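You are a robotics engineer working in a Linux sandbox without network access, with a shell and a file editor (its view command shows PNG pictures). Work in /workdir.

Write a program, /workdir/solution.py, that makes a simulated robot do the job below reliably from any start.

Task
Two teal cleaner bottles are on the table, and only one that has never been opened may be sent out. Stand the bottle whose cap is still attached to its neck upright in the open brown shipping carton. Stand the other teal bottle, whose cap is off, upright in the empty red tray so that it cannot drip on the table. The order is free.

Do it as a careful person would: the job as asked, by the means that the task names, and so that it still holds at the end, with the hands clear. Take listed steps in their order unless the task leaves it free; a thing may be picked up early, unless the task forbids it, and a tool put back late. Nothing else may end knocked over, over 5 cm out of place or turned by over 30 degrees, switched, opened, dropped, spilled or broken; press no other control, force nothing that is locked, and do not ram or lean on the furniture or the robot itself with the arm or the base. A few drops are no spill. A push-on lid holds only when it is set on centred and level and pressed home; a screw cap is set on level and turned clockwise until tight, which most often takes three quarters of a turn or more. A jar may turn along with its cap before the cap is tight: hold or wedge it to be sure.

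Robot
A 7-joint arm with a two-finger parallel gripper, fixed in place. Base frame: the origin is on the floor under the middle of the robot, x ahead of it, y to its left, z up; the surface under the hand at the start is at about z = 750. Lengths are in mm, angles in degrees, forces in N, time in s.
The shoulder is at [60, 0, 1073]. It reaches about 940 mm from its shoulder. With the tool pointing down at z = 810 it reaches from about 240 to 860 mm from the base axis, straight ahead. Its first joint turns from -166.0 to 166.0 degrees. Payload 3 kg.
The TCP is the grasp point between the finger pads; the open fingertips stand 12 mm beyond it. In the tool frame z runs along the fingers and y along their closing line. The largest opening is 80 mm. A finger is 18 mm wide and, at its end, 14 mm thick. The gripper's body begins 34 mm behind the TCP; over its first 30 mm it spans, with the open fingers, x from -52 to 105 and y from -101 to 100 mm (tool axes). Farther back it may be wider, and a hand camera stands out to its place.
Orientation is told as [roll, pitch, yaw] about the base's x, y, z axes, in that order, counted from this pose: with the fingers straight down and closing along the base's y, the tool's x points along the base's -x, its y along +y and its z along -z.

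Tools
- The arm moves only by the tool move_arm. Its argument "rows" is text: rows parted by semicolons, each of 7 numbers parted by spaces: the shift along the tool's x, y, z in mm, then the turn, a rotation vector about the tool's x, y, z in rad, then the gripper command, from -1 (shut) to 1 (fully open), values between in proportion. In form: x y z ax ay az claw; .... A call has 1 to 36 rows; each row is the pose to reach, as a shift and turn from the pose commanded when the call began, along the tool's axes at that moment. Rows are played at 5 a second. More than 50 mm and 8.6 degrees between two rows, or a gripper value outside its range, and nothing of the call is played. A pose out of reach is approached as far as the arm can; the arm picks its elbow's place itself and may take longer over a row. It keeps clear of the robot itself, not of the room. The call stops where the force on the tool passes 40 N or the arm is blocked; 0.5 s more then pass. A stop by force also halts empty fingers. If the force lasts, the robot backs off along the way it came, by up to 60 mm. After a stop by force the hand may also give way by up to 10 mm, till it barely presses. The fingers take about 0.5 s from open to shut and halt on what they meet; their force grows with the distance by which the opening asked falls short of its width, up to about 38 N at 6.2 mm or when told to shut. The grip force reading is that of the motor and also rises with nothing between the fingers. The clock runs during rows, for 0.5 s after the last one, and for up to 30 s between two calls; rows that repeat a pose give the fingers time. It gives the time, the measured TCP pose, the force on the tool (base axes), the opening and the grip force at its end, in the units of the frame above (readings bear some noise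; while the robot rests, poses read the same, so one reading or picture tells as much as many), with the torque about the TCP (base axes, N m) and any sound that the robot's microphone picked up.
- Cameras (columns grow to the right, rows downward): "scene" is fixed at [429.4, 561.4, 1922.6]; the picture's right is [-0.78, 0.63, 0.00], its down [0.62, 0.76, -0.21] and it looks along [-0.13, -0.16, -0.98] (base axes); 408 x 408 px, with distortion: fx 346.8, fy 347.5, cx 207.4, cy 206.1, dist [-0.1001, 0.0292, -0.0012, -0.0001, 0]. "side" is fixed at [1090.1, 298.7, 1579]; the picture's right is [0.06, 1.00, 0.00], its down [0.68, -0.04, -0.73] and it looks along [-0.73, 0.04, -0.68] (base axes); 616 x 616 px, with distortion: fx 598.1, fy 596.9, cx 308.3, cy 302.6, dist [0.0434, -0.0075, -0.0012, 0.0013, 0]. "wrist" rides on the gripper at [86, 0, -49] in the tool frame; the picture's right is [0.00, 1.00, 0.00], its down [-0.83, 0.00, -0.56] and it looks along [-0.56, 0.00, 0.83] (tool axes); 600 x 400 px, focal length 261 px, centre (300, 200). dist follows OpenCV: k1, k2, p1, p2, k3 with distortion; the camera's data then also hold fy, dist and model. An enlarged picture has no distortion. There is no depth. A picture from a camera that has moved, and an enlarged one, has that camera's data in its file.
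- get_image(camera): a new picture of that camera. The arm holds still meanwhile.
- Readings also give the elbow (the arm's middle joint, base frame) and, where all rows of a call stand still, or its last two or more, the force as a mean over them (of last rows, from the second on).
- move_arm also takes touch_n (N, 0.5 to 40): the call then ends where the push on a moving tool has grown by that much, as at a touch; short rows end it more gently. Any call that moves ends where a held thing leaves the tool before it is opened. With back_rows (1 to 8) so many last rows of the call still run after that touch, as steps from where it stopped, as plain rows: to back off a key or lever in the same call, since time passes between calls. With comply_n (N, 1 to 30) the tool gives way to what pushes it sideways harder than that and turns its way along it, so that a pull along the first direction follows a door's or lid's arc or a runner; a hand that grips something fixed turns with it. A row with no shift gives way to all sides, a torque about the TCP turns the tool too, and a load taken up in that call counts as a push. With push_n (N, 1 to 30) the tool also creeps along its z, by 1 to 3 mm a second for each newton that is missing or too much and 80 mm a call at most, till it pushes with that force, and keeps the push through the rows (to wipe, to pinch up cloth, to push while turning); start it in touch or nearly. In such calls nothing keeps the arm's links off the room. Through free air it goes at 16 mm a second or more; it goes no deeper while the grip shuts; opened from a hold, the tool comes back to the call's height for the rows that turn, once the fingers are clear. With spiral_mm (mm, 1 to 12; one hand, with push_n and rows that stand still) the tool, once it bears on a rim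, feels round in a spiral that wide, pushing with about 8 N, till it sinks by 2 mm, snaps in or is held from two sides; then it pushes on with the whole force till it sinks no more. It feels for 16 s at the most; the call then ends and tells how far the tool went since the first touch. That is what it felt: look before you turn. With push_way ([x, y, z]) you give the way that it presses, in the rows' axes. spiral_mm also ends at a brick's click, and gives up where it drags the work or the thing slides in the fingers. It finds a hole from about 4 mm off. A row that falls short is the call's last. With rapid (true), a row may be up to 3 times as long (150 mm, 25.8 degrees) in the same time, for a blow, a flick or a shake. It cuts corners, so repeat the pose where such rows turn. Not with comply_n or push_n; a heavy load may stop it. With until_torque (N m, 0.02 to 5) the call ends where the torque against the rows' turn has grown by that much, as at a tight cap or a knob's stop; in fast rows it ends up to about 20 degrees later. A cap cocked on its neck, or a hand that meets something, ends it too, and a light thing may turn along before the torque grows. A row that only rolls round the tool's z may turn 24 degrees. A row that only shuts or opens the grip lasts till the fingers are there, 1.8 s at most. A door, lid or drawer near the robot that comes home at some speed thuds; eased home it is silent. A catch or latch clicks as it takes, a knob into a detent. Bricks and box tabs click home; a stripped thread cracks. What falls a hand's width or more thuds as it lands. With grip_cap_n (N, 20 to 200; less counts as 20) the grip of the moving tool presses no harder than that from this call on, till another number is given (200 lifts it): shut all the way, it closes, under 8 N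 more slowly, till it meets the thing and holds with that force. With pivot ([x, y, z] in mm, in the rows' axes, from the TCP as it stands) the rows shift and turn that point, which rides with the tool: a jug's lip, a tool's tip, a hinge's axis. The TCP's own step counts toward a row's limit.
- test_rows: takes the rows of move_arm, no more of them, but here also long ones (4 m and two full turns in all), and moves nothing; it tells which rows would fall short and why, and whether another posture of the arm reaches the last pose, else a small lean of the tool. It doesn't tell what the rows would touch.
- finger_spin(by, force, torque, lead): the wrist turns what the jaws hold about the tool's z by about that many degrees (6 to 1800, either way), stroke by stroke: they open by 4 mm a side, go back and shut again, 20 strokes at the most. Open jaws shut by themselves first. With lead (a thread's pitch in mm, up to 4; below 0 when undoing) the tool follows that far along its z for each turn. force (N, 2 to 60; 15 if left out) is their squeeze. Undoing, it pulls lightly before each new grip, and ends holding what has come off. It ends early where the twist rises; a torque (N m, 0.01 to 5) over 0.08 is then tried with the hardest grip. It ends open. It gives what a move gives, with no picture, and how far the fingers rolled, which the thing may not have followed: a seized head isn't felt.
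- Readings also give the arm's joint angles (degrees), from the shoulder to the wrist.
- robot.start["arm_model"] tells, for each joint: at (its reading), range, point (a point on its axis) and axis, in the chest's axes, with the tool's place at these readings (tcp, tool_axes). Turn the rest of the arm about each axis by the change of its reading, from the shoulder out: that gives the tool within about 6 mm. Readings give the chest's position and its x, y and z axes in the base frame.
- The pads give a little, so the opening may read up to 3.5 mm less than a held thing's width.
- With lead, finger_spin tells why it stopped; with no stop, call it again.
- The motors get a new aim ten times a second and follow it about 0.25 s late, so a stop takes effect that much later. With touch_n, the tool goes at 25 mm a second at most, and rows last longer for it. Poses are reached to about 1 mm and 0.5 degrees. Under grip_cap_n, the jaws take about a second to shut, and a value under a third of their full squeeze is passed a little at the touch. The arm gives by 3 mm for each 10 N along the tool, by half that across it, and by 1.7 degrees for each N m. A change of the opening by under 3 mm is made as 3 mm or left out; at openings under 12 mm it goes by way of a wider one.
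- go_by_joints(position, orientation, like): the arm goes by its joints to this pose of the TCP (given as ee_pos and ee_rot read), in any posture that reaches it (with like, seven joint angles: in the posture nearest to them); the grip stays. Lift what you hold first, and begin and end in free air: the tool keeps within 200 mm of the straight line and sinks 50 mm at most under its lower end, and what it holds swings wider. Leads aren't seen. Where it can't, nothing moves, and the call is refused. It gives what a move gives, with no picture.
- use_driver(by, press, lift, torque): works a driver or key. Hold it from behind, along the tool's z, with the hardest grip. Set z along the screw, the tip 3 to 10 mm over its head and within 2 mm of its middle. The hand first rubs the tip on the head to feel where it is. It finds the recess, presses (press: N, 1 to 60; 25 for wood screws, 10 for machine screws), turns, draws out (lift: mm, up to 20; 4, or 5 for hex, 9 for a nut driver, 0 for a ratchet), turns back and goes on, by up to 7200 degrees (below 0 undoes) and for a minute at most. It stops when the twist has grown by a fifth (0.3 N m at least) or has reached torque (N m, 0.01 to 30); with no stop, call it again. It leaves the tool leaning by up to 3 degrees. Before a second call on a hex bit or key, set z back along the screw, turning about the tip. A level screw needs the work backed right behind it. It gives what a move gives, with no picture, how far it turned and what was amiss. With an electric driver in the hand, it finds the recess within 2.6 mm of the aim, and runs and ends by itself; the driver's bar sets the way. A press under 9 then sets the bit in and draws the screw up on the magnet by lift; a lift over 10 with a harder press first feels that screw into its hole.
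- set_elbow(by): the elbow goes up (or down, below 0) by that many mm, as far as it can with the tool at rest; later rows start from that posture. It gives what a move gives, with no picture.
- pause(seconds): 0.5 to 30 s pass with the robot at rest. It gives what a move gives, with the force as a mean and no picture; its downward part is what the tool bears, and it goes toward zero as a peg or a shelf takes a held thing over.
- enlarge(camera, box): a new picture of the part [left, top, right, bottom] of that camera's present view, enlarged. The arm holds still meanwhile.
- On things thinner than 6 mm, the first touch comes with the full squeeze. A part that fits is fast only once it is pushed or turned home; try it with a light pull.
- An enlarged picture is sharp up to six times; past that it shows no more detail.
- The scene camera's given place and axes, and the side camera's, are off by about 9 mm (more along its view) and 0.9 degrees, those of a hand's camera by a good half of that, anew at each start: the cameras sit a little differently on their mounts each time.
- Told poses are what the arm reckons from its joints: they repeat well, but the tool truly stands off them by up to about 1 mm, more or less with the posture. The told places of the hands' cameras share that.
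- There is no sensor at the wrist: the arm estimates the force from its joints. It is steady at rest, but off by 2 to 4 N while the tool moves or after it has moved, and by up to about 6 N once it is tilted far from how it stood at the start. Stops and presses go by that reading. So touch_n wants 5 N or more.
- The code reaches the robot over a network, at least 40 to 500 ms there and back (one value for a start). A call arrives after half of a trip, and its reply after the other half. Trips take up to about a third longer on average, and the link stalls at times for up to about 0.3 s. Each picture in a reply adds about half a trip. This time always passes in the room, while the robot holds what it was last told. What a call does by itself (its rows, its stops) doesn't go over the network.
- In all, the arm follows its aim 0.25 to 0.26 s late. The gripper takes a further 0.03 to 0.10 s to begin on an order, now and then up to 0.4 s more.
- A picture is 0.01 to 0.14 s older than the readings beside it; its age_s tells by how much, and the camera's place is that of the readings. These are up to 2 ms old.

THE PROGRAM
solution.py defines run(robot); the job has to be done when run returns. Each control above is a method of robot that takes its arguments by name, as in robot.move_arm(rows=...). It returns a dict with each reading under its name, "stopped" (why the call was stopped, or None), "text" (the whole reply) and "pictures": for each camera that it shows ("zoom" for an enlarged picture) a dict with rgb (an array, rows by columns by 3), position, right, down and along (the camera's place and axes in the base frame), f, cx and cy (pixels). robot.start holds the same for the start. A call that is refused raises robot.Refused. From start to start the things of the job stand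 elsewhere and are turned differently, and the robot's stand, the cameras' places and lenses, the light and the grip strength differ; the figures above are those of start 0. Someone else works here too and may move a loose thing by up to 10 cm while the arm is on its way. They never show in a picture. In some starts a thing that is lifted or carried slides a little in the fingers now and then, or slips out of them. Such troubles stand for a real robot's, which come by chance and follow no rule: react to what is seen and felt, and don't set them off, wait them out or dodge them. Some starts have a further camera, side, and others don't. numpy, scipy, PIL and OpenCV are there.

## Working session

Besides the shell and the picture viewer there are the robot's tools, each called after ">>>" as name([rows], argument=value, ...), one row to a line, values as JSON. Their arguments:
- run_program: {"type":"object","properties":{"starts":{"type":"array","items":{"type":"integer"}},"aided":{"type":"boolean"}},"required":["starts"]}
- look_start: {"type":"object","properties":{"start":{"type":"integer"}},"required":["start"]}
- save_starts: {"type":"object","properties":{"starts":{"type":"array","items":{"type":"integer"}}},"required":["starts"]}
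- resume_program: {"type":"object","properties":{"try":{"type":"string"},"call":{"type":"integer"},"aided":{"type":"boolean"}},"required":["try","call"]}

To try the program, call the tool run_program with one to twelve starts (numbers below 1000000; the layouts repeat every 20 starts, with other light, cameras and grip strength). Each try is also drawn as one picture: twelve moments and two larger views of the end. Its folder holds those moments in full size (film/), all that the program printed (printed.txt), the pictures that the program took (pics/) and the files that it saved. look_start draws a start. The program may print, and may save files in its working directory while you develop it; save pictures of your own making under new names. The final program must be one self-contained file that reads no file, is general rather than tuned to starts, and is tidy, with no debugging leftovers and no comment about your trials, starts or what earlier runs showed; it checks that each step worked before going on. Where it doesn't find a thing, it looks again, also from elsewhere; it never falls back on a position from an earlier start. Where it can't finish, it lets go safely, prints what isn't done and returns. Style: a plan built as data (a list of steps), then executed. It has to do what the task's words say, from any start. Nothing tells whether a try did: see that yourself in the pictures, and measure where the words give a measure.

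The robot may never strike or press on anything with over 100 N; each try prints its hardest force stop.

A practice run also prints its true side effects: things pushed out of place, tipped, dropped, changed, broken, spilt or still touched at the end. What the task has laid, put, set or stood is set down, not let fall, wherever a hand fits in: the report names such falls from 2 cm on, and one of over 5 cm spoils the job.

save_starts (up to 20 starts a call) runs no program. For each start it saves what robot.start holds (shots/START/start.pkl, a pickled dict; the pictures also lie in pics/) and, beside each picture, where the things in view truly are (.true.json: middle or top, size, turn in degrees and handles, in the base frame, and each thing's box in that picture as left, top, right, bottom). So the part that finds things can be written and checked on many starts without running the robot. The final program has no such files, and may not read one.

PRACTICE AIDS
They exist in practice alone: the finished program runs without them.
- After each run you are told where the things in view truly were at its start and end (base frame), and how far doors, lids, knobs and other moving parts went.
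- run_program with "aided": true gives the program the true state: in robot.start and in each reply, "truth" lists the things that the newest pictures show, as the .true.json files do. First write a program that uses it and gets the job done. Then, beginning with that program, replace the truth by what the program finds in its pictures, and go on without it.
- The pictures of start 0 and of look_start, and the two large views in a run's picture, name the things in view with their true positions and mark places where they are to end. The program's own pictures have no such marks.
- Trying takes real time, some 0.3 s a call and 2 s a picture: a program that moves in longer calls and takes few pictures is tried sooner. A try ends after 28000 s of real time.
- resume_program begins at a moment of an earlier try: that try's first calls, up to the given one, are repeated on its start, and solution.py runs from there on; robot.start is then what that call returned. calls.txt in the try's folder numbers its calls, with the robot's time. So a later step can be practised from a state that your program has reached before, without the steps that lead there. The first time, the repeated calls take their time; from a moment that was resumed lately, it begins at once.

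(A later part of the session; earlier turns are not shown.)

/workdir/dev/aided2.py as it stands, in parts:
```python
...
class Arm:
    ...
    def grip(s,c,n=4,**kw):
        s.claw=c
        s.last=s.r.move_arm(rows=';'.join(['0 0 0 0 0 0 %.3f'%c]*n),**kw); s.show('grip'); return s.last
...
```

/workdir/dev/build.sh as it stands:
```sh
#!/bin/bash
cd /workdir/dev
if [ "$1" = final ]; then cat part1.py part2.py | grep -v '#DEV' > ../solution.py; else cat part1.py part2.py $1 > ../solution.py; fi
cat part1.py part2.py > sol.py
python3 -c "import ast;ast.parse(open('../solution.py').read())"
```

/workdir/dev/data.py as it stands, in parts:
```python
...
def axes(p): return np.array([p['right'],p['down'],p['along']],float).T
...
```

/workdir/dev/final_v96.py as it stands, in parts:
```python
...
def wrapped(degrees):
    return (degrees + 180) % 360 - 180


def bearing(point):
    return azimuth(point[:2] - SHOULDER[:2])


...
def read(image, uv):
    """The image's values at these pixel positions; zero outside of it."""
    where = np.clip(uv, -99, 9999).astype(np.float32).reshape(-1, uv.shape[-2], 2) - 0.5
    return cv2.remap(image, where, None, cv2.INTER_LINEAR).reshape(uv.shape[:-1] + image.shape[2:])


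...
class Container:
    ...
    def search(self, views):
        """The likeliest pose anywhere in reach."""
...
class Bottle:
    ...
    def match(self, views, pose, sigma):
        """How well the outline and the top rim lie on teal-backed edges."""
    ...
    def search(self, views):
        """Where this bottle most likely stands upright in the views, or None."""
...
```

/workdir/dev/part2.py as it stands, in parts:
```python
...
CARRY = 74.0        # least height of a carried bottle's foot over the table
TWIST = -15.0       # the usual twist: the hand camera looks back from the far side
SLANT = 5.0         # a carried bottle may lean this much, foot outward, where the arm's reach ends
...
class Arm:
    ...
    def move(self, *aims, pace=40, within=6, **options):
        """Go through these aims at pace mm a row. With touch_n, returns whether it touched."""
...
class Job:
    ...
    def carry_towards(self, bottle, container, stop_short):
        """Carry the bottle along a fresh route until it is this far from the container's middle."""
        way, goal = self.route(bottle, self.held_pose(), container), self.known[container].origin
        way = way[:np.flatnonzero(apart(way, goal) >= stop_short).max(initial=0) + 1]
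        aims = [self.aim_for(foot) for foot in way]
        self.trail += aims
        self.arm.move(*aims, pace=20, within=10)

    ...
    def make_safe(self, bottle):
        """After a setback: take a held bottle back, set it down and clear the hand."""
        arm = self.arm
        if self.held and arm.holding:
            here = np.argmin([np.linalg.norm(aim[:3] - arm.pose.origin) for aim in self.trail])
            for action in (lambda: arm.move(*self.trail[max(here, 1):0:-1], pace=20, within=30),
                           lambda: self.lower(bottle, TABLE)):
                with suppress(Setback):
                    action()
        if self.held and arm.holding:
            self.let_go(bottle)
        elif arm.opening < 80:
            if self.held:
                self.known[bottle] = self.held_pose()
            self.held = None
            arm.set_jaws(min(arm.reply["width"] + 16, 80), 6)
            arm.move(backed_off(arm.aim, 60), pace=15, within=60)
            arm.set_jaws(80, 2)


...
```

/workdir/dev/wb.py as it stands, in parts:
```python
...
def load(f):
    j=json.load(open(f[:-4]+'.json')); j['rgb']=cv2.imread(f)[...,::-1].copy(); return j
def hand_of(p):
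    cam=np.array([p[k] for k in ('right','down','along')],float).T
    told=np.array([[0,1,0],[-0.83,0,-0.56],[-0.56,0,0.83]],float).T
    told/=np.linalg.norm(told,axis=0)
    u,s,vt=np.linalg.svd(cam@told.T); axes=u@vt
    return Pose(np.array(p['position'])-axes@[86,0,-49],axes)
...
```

View /workdir/view/m97.png

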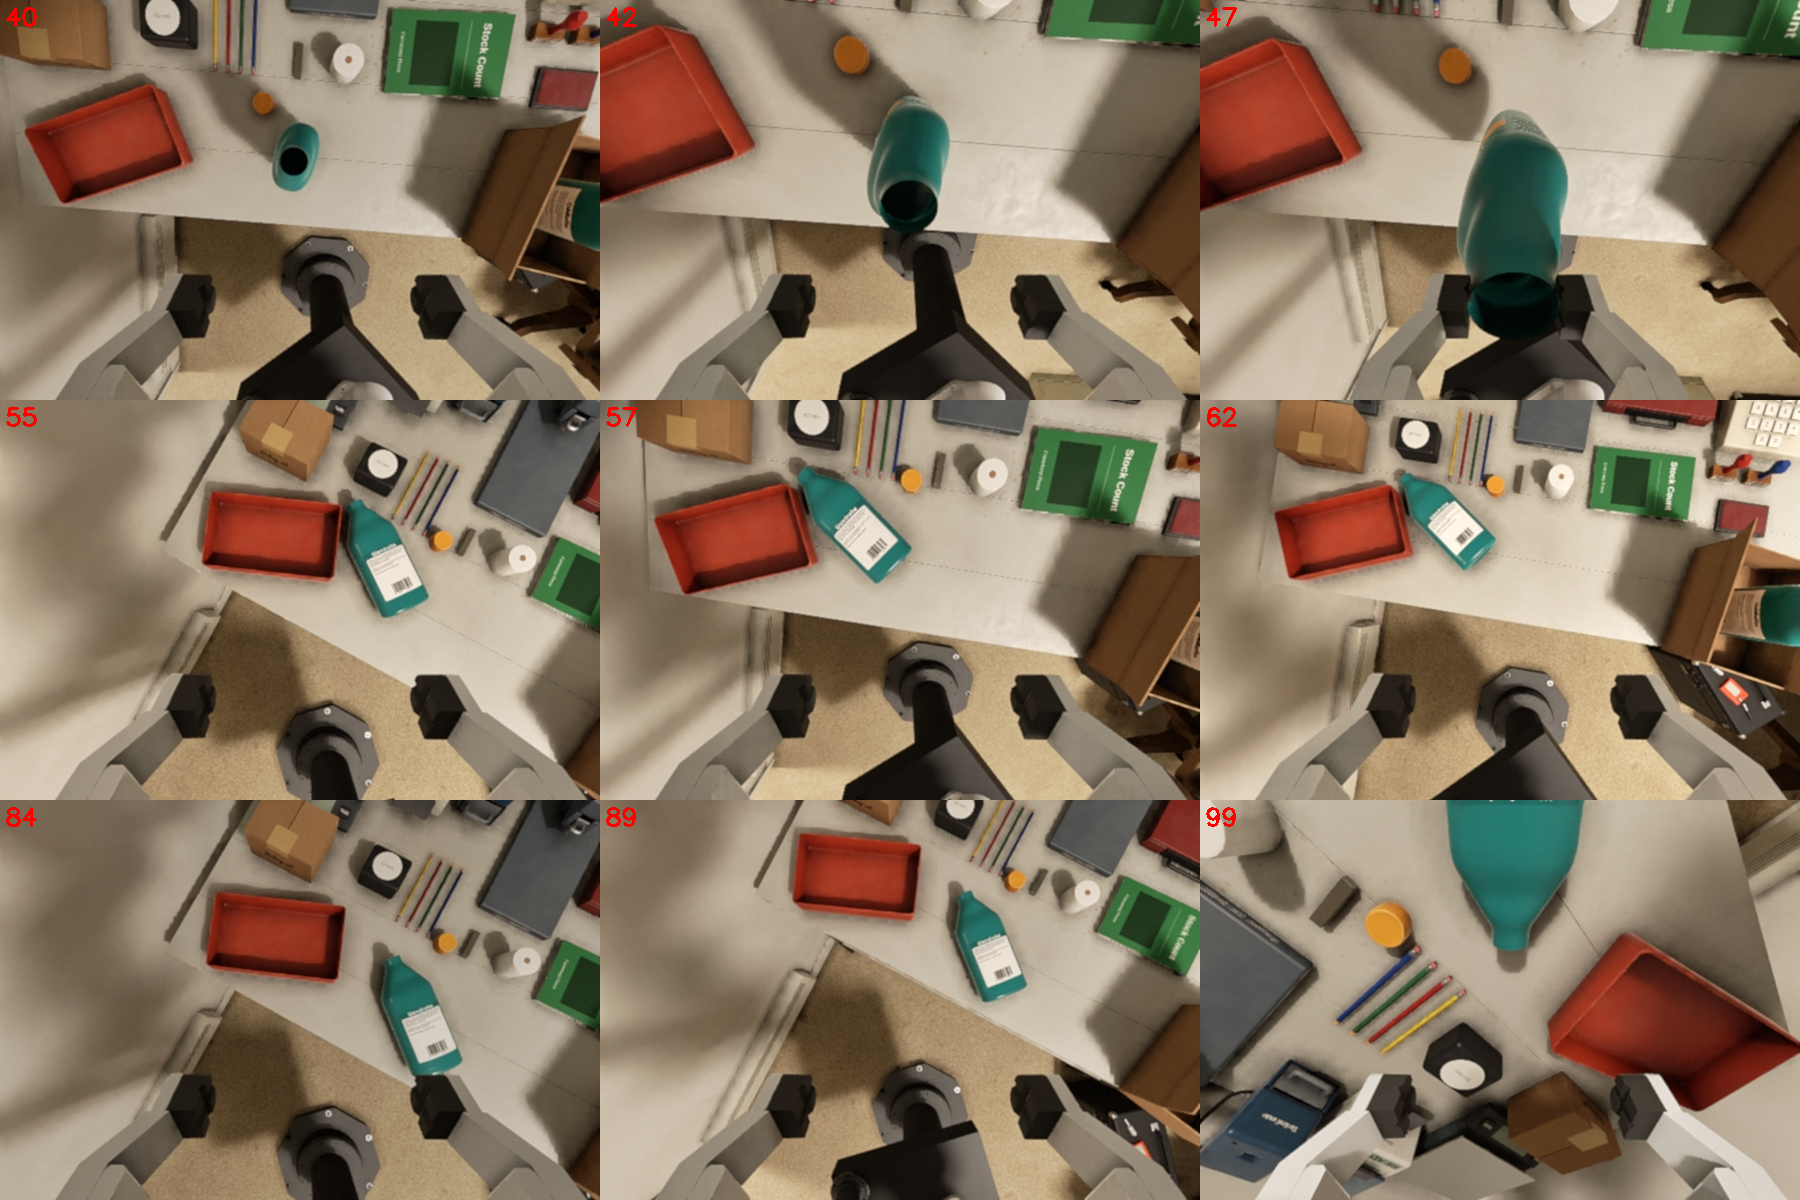

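```bash
cd /workdir/dev; cat > slips2.py <<'EOF'
import glob,re,os,json,numpy as np
import wb
from final_v96 import *
for d in sorted(glob.glob('../runs/*_start*')):
    r=int(os.path.basename(d)[:3])
    if r<59: continue
    P=[l for l in open(d+'/printed.txt').read().split('\n') if l.strip()]
    if not any('slipped' in l for l in P): continue
    ev=[]
    for i,l in enumerate(P):
        if 'slipped' in l:
            nxt=P[i+1] if i+1<len(P) else ''
            ev.append(l.split(':')[0][0]+('!' if ('fallen' in nxt or 'not found' in nxt) else ''))
    tl=[]
    for f in sorted(glob.glob(d+'/pics/*_wrist.json')):
        h=wb.hand_of(json.load(open(f)))
        if 1045<h.origin[2]<1062:
            t=round(np.degrees(np.arccos(-h.axes[2,2])))
            if not tl or tl[-1]!=t: tl.append(t)
    print(os.path.basename(d),' '.join(ev),'tilts',tl)
EOF
python3 slips2.py; grep -h -B3 -A3 "left the tool" ../runs/079_start53/log.txt ../runs/079_start72/log.txt ../runs/093_start1035/log.txt | cut -c1-260
```

```text
059_start47 l c tilts [0]
059_start50 l c tilts [0]
059_start51 l tilts [0]
061_start53 c tilts [0, 5, 0, 25, 30]
061_start59 l c l c tilts [0, 10]
061_start60 l tilts [0]
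061_start61 c tilts [0, 1, 0, 9, 10]
063_start35 l l! s! tilts [5, 1, 0]
064_start21 s! tilts [0, 10]
065_start12 s! tilts [25]
072_start12 l c! tilts [0, 25]
073_start35 s! l tilts [0, 4, 5]
077_start3 s! s! s! tilts [0, 5]
078_start12 s! l tilts [0]
079_start53 l! tilts [0, 5]
079_start72 c! tilts [0, 25]
081_start53 c tilts [0, 10, 14]
082_start53 l! tilts [0, 10, 14]
083_start65 l tilts [0, 1, 0]
083_start66 c l c tilts [0, 1, 0]
083_start67 c tilts [0, 1, 0]
083_start71 c! tilts [0, 1, 0, 1, 0]
083_start79 l c tilts [0]
093_start1035 c! l! tilts [0]
094_start87 c l c! tilts [0]
096_start104 l tilts [0, 2]
096_start93 l tilts [0, 10, 14]
096_start94 l l l tilts [0, 14, 17]
096_start97 c! l c tilts [0, 10, 12, 10, 9, 14]
   76.2 [333.7, 659.9, 985.4, -15.2, 25.0] F [-0.1, -0.2, 1.3] w 33.8 6  
   grip 19.6
== lift ['open bottle', 'red tray']
   79.4 [333.9, 660.2, 1059.5, -15.2, 25.1] F [0.2, 0.1, -0.9] w 17.9 11 stopped in row 11: the held thing left the tool; the commanded pose is 
!! the bottle slipped out of the fingers
   81.6 [334.0, 660.2, 1059.2, -15.2, 25.1] F [0.1, 0.1, -0.7] w 33.5 6  
   83.6 [318.4, 640.1, 1114.2, -15.2, 25.1] F [0.0, -0.6, -0.5] w 33.5 6  
--
held [-2.8 -4.3  0.7] 1.4 1.22
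red tray [ 49. 833. 175.] [0.41 0.58 0.96]
== carry ['open bottle', 'red tray']
   74.9 [261.7, 580.4, 1060.3, -14.8, 25.0] F [-2.3, -1.9, -0.2] w 0.0 11 stopped in row 5: the held thing left the tool; the commanded pose is  
!! the bottle slipped out of the fingers
   77.0 [261.8, 580.4, 1060.6, -14.9, 25.0] F [-2.2, -2.2, -0.2] w 16.0 6  
   78.9 [247.4, 559.3, 1114.8, -15.1, 25.1] F [-2.9, -1.8, -1.2] w 16.0 6  
--
held [1.9 3.1 1. ] 0.8 0.92
brown carton [687. 271. 102.] [0.21 0.61 0.89]
== carry ['capped bottle', 'brown carton']
   38.8 [498.6, 456.4, 1059.9, -14.7, 0.0] F [-0.8, -0.7, 0.2] w 0.0 10 stopped in row 5: the held thing left the tool; the commanded pose is  ['heard: thud']
!! the bottle slipped out of the fingers
   40.9 [498.6, 456.3, 1059.8, -14.7, -0.0] F [-0.8, -0.6, 0.2] w 16.0 6  
   42.8 [498.9, 455.6, 1120.3, -14.7, -0.0] F [0.4, 0.0, 1.0] w 16.0 6  
--
   86.2 [343.7, 586.3, 985.8, -15.3, 0.0] F [-0.7, -0.7, 0.7] w 79.6 6  
   88.0 [343.8, 586.2, 985.8, -15.3, 0.0] F [-0.2, -1.0, 1.0] w 33.6 4  
== lift ['open bottle', 'red tray']
   90.0 [344.2, 586.7, 1036.0, -15.3, 0.1] F [-0.4, -0.8, -0.5] w 0.0 11 stopped in row 7: the held thing left the tool; the commanded pose is  
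!! the bottle slipped out of the fingers
   92.0 [344.4, 587.1, 1035.9, -15.3, 0.0] F [0.7, -0.9, -1.0] w 16.0 6  
   93.9 [344.6, 586.6, 1095.6, -15.2, 0.0] F [0.0, -0.3, 0.7] w 16.0 6  
```

```bash
cd /workdir; for s in 1033 1049 1071; do grep -A3 "== lift" runs/093_start$s/log.txt | grep -v "^--" | cut -c1-120; grep -B2 "== lift" runs/093_start$s/log.txt | cut -c1-120; done | head -50; sed -n '/059_start47/,$p' /dev/null; for r in 059_start47 059_start50 059_start51 061_start59 061_start60 061_start61 081_start53; do echo $r; grep -E "left the tool|bottle \[" runs/$r/log.txt | grep -E -B1 -A1 "left the tool" | cut -c1-130; done
```

```text
== lift ['capped bottle', 'brown carton']
   36.0 [620.5, 351.7, 1059.6, -15.1, 0.2] F [0.3, 0.1, -2.8] w 39.4 11  
held [8.9 3.7 1.6] 3.2 0.94
brown carton [746. 196.  52.] [0.42 0.58 0.94]
== lift ['open bottle', 'red tray']
   71.5 [334.1, 659.6, 1059.2, -14.9, 11.8] F [0.3, 0.5, -1.9] w 33.6 11  
held [2.4 1.9 0.4] 1.0 1.27
red tray [ 40. 841. 137.] [0.62 0.7  0.98]
   31.4 [620.7, 351.9, 985.4, -15.1, 0.2] F [-0.3, -0.9, -0.1] w 80.0 6  
   33.1 [620.6, 352.0, 985.5, -15.1, 0.2] F [-0.5, -0.8, 0.1] w 39.4 4  
== lift ['capped bottle', 'brown carton']
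--
   66.9 [334.6, 660.2, 984.9, -14.9, 11.8] F [2.0, 0.1, 0.5] w 80.0 6  
   68.7 [334.6, 660.1, 985.2, -14.9, 11.8] F [1.8, 0.1, 0.4] w 33.6 4  
== lift ['open bottle', 'red tray']
== lift ['capped bottle', 'brown carton']
   36.3 [448.9, 436.5, 1059.4, -14.9, -0.2] F [0.3, -1.6, -3.7] w 39.2 11  
held [-0.2 -0.3  0.6] 0.5 0.81
brown carton [556. 243. 118.] [0.47 0.57 0.89]
== lift ['open bottle', 'red tray']
   69.4 [278.8, 500.6, 1059.3, -15.3, -0.2] F [-0.1, -0.5, -2.0] w 32.6 11  
held [ -2.3   0.5 -19.2] 0.7 1.19
!! the open bottle has slid in the fingers
== lift ['open bottle', 'red tray']
   95.5 [275.9, 504.1, 1058.9, -15.2, 0.1] F [-0.1, 0.8, -3.6] w 33.3 11  
held [ 0.2 -0.8  0. ] 0.4 1.29
red tray [ 26. 764. 115.] [0.42 0.75 0.96]
   31.9 [448.9, 436.3, 984.7, -14.9, 0.1] F [1.4, -0.4, -1.2] w 79.9 6  
   33.5 [448.8, 436.3, 984.8, -14.9, 0.1] F [1.1, -0.5, -1.1] w 39.2 4  
== lift ['capped bottle', 'brown carton']
--
   64.8 [279.1, 500.8, 984.7, -15.2, -0.1] F [-0.2, 2.0, -1.0] w 79.9 6  
   66.6 [279.2, 500.6, 984.8, -15.2, -0.1] F [-0.3, 0.9, -0.6] w 33.7 4  
== lift ['open bottle', 'red tray']
--
   90.9 [275.7, 504.2, 984.6, -15.2, 0.1] F [1.4, 0.0, 1.0] w 79.5 6  
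   92.7 [275.7, 504.2, 984.7, -15.2, 0.1] F [1.7, -0.3, 1.1] w 33.3 4  
== lift ['open bottle', 'red tray']
== lift ['capped bottle', 'brown carton']
   40.6 [275.5, 547.6, 1060.1, -14.7, 0.0] F [-0.3, -0.1, -1.7] w 38.8 11  
held [0.8 1.6 1. ] 0.3 0.92
brown carton [646. 158. 154.] [0.01 0.18 0.  ]
== lift ['open bottle', 'red tray']
   84.2 [355.2, 479.0, 1059.1, -14.7, -0.1] F [0.7, 0.3, -3.8] w 33.5 11  
held [0.7 1.3 0. ] 0.4 1.16
red tray [123. 671.  47.] [0.73 0.58 0.9 ]
   35.7 [275.5, 547.7, 985.3, -14.7, 0.0] F [-1.3, 0.0, 2.6] w 79.9 6  
   37.7 [275.4, 547.8, 985.5, -14.7, 0.0] F [-1.3, 0.3, 2.4] w 38.8 4  
== lift ['capped bottle', 'brown carton']
--
059_start47
capped bottle [441.2 429.6 750. ] -27 0.0 match 1.19 shade 1.14
   35.0 [440.9, 429.5, 1050.8, -15.2, -0.3] F [-0.4, -2.0, -1.4] w 0.0 11 stopped in row 9: the held thing left the tool; the comm
capped bottle [441.2 432.2 750. ] -38 0.0 match 1.31 shade 0.96
--
open bottle [515.6 506.8 750. ] 145 0.0 match 1.59 shade 0.11
   102.0 [391.9, 563.2, 1059.1, -15.3, 0.4] F [-1.3, -0.7, -1.3] w 0.0 11 stopped in row 8: the held thing left the tool; the comm
open bottle [399.  559.9 750. ] 138 0.0 match 0.68 shade 0.43
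059_start50
open bottle [410.3 493.4 750. ] 76 0.0 match 1.28 shade 0.19
   92.5 [410.3, 493.4, 1032.8, -15.2, -0.0] F [0.3, -1.0, -1.0] w 0.0 11 stopped in row 7: the held thing left the tool; the comma
open bottle [412.4 492.9 750. ] 79 0.0 match 1.73 shade 0.05
open bottle [412.  492.9 750. ] 81 0.0 match 1.30 shade 0.17
   114.6 [332.9, 548.4, 1059.5, -15.2, 0.1] F [1.8, -0.9, -0.5] w 0.0 10 stopped in row 6: the held thing left the tool; the comma
open bottle [320.7 551.8 750. ] 42 0.0 match 0.11 shade 0.99
059_start51
open bottle [354.8 479.6 750. ] -116 0.0 match 1.16 shade 0.16
   74.4 [354.2, 479.9, 1031.0, -15.4, 0.2] F [-0.2, 0.8, 0.5] w 0.0 11 stopped in row 7: the held thing left the tool; the command
open bottle [356.5 481.2 750. ] -120 0.0 match 1.68 shade 0.04
061_start59
open bottle [406.4 542.4 750. ] 130 0.0 match 1.71 shade 0.09
   74.2 [406.0, 542.4, 1059.4, -14.9, 10.1] F [-2.2, 0.3, -1.6] w 0.0 11 stopped in row 11: the held thing left the tool; the comm
open bottle [405.9 541.7 750. ] 131 0.0 match 1.66 shade 0.03
open bottle [406.7 541.7 750. ] 128 0.0 match 1.71 shade 0.08
   97.5 [351.2, 583.9, 1059.1, -14.9, 10.2] F [0.3, -0.9, 0.2] w 0.0 13 stopped in row 4: the held thing left the tool; the comman
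open bottle [364.2 591.  750. ] 113 0.0 match 0.50 shade 0.54
--
open bottle [382.  566.4 750. ] 132 0.0 match 1.71 shade 0.11
   128.1 [382.2, 566.2, 1027.3, -15.1, 9.8] F [-0.9, 0.3, -1.0] w 0.0 11 stopped in row 6: the held thing left the tool; the comma
open bottle [378.  571.7 750. ] 132 0.0 match 1.63 shade 0.02
open bottle [378.8 571.7 750. ] 133 0.0 match 1.71 shade 0.10
   152.5 [322.8, 603.6, 1059.0, -14.7, 10.0] F [-1.4, -0.3, 0.4] w 0.0 11 stopped in row 4: the held thing left the tool; the comm
open bottle [335.6 611.  750. ] 109 0.0 match 0.51 shade 0.59
061_start60
open bottle [355.2 526.4 750. ] -61 0.0 match 1.41 shade 0.15
   113.8 [355.0, 526.4, 1027.4, -15.4, 0.0] F [1.3, -0.3, -3.1] w 0.0 11 stopped in row 6: the held thing left the tool; the comma
open bottle [359.  523.7 750. ] -59 0.0 match 1.79 shade 0.05
061_start61
open bottle [433.6 605.6 750. ] -34 0.0 match 1.70 shade 0.13
   67.6 [329.0, 601.0, 1060.2, -15.5, 10.5] F [0.3, 0.3, 0.4] w 0.0 11 stopped in row 6: the held thing left the tool; the command
open bottle [339.5 612.5 750. ] -29 0.0 match 0.60 shade 0.35
081_start53
open bottle [336.9 655.4 750. ] 36 0.0 match 1.27 cap -1.11
   112.0 [215.1, 698.3, 1058.8, -15.2, 9.9] F [2.3, -0.8, -0.2] w 0.0 8 stopped in row 8: the held thing left the tool; the comman
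open bottle [218.1 715.3 750. ] 79 0.0 match 0.21 cap 9.00
```

```bash
cd /workdir/dev; cat > slips3.py <<'EOF'
import glob,re,os,sys,numpy as np
from final_v96 import bearing,wrapped
lo=int(sys.argv[1]) if len(sys.argv)>1 else 59
n=t=0
for d in sorted(glob.glob('../runs/*_start*')):
    if not os.path.exists(d+'/log.txt') or int(os.path.basename(d)[:3])<lo: continue
    L=open(d+'/log.txt').read().split('\n'); step=''; last=None; grip=None
    for i,l in enumerate(L):
        if l.startswith('=='): step=l[3:]
        m=re.match(r'(\w+) bottle \[([^\]]*)\] (-?\d+) .*match ([\d.]+)',l)
        if m and step.startswith('grasp '): last=(np.array(m.group(2).split(),float),int(m.group(3)))
        m=re.match(r'\s*([\d.]+) \[([^\]]*)\] F',l)
        if m:
            aim=np.array(m.group(2).split(','),float)
            if step.startswith('grasp '): grip=aim
            if 'left the tool' in l and step.split()[0] in('lift','carry'):
                rel=abs((last[1]-(bearing(grip)+grip[3]+90)+90)%180-90)
                yaw=last[1]+bearing(aim)-bearing(grip)
                res='?'; name=step.split("'")[1]; st=''
                for x in L[i+2:]:
                    if x.startswith('=='): st=x
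                    if x.startswith('fallen ['):
                        f=re.match(r'fallen \[([^\]]*)\] (\d+) (-?\d+)',x); res='FELL dir-vs-hand %d'%wrapped(int(f.group(3))-bearing(aim)-aim[3]); 
                        if float(x.split()[-1])>0.4: break
                    mm=re.match(name+r' \[([^\]]*)\] (-?\d+) .*match ([\d.]+)',x)
                    if mm and st.startswith('== grasp '):
                        p=np.array(mm.group(1).split(),float); res='moved %.0f turned %d'%(np.linalg.norm(p[:2]-aim[:2]),(int(mm.group(2))-yaw+90)%180-90); break
                n+=1; t+=res.startswith('FELL')
                print(os.path.basename(d),step.split()[0],name[0],'h',round(aim[2]-985),'tilt',round(aim[4]),'closing-vs-wide',round(rel),'w',re.search(r' w ([\d.]+)',l).group(1),res)
print(n,'slips',t,'fell')
EOF
python3 slips3.py 20
```

```text
Traceback (most recent call last):
  File "/workdir/dev/slips3.py", line 16, in <module>
    if 'left the tool' in l and step.split()[0] in('lift','carry'):
                                ~~~~~~~~~~~~^^^
IndexError: list index out of range
```

```bash
cd /workdir/dev; sed -i "s/step.split()\[0\] in('lift','carry')/step.startswith(('lift','carry')) and last and grip is not None/" slips3.py; python3 slips3.py 20
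```

```text
030_start35 carry c h 74 tilt 0 closing-vs-wide 13 w 0.0 ?
030_start35 carry o h 74 tilt 5 closing-vs-wide 21 w 0.0 moved 1 turned -2
030_start35 carry o h 75 tilt 10 closing-vs-wide 19 w 0.0 moved 3 turned 0
030_start38 carry o h 72 tilt 0 closing-vs-wide 22 w 0.0 moved 5 turned 0
030_start39 carry o h 74 tilt 10 closing-vs-wide 6 w 0.0 moved 25 turned -5
038_start12 lift o h 40 tilt 25 closing-vs-wide 64 w 0.0 moved 6 turned -2
038_start12 lift o h 64 tilt 25 closing-vs-wide 67 w 0.0 moved 2 turned 1
038_start3 carry c h 79 tilt 0 closing-vs-wide 11 w 0.0 FELL dir-vs-hand 13
038_start3 lift o h 38 tilt 5 closing-vs-wide 19 w 0.0 moved 2 turned 5
038_start4 lift o h 45 tilt 15 closing-vs-wide 14 w 0.0 moved 5 turned 0
041_start3 lift o h 42 tilt 5 closing-vs-wide 15 w 0.0 moved 1 turned 0
041_start3 lift o h 52 tilt 5 closing-vs-wide 14 w 0.0 moved 1 turned 0
041_start3 lift o h 45 tilt 5 closing-vs-wide 14 w 0.0 moved 1 turned 0
041_start3 lift c h 68 tilt 0 closing-vs-wide 89 w 0.0 moved 2 turned -17
059_start47 lift c h 66 tilt 0 closing-vs-wide 30 w 0.0 moved 1 turned -7
059_start47 carry o h 74 tilt 0 closing-vs-wide 22 w 0.0 moved 33 turned -3
059_start50 lift o h 48 tilt 0 closing-vs-wide 53 w 0.0 moved 2 turned 5
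059_start50 carry o h 74 tilt 0 closing-vs-wide 48 w 0.0 moved 34 turned 0
059_start51 lift o h 46 tilt 0 closing-vs-wide 69 w 0.0 moved 1 turned -2
061_start53 carry o h 74 tilt 25 closing-vs-wide 70 w 0.0 moved 9 turned 0
061_start59 lift o h 74 tilt 10 closing-vs-wide 3 w 0.0 moved 1 turned -2
061_start59 carry o h 74 tilt 10 closing-vs-wide 4 w 0.0 moved 35 turned -2
061_start59 lift o h 42 tilt 10 closing-vs-wide 3 w 0.0 moved 6 turned 1
061_start59 carry o h 74 tilt 10 closing-vs-wide 3 w 0.0 moved 34 turned -3
061_start60 lift o h 42 tilt 0 closing-vs-wide 16 w 0.0 moved 4 turned 5
061_start61 carry o h 75 tilt 10 closing-vs-wide 13 w 0.0 moved 33 turned -1
063_start35 lift o h 49 tilt 5 closing-vs-wide 20 w 0.0 moved 1 turned 0
063_start35 lift o h 48 tilt 5 closing-vs-wide 20 w 0.0 moved 3 turned -5
072_start12 lift o h 41 tilt 25 closing-vs-wide 22 w 0.0 moved 2 turned 0
072_start12 carry o h 75 tilt 25 closing-vs-wide 21 w 0.0 FELL dir-vs-hand -20
073_start35 lift o h 66 tilt 5 closing-vs-wide 21 w 0.0 moved 2 turned -4
078_start12 lift o h 62 tilt 25 closing-vs-wide 15 w 0.0 FELL dir-vs-hand -8
079_start53 lift o h 74 tilt 25 closing-vs-wide 71 w 17.9 FELL dir-vs-hand 44
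079_start72 carry o h 75 tilt 25 closing-vs-wide 63 w 0.0 FELL dir-vs-hand -38
081_start53 carry o h 74 tilt 10 closing-vs-wide 74 w 0.0 moved 33 turned -2
082_start53 lift c h 54 tilt 0 closing-vs-wide 2 w 0.6 moved 1 turned 0
093_start1035 carry c h 75 tilt 0 closing-vs-wide 17 w 0.0 FELL dir-vs-hand -27
093_start1035 lift o h 51 tilt 0 closing-vs-wide 17 w 0.0 moved 4 turned 0
38 slips 6 fell
```

```bash
cd /workdir/dev; python3 - <<'EOF'
def sub(f,a,b):
    s=open(f).read(); assert s.count(a)==1,(f,a,s.count(a)); open(f,'w').write(s.replace(a,b))
sub('part2.py','''TWIST = -15.0 ''','''CARRY_PACE = 10.0   # mm a row; a tall bottle that lands with much sideways speed topples
TWIST = -15.0 ''')
sub('part2.py','self.arm.move(*aims, pace=20, within=10)','self.arm.move(*aims, pace=CARRY_PACE, within=10)')
sub('part2.py','0:-1], pace=20, within=30)','0:-1], pace=CARRY_PACE, within=30)')
EOF
./build.sh; grep -n "CARRY" part2.py
```

```text
6:CARRY = 74.0        # least height of a carried bottle's foot over the table
7:CARRY_PACE = 10.0   # mm a row; a tall bottle that lands with much sideways speed topples
229:        needed = np.maximum(self.highest_under(spots[None], yaw)[0] + 29, CARRY)
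410:        self.arm.move(*aims, pace=CARRY_PACE, within=10)
430:        self.trail.append(shifted(self.trail[0], CARRY * UP))
617:            for action in (lambda: arm.move(*self.trail[max(here, 1):0:-1], pace=CARRY_PACE, within=30),
```

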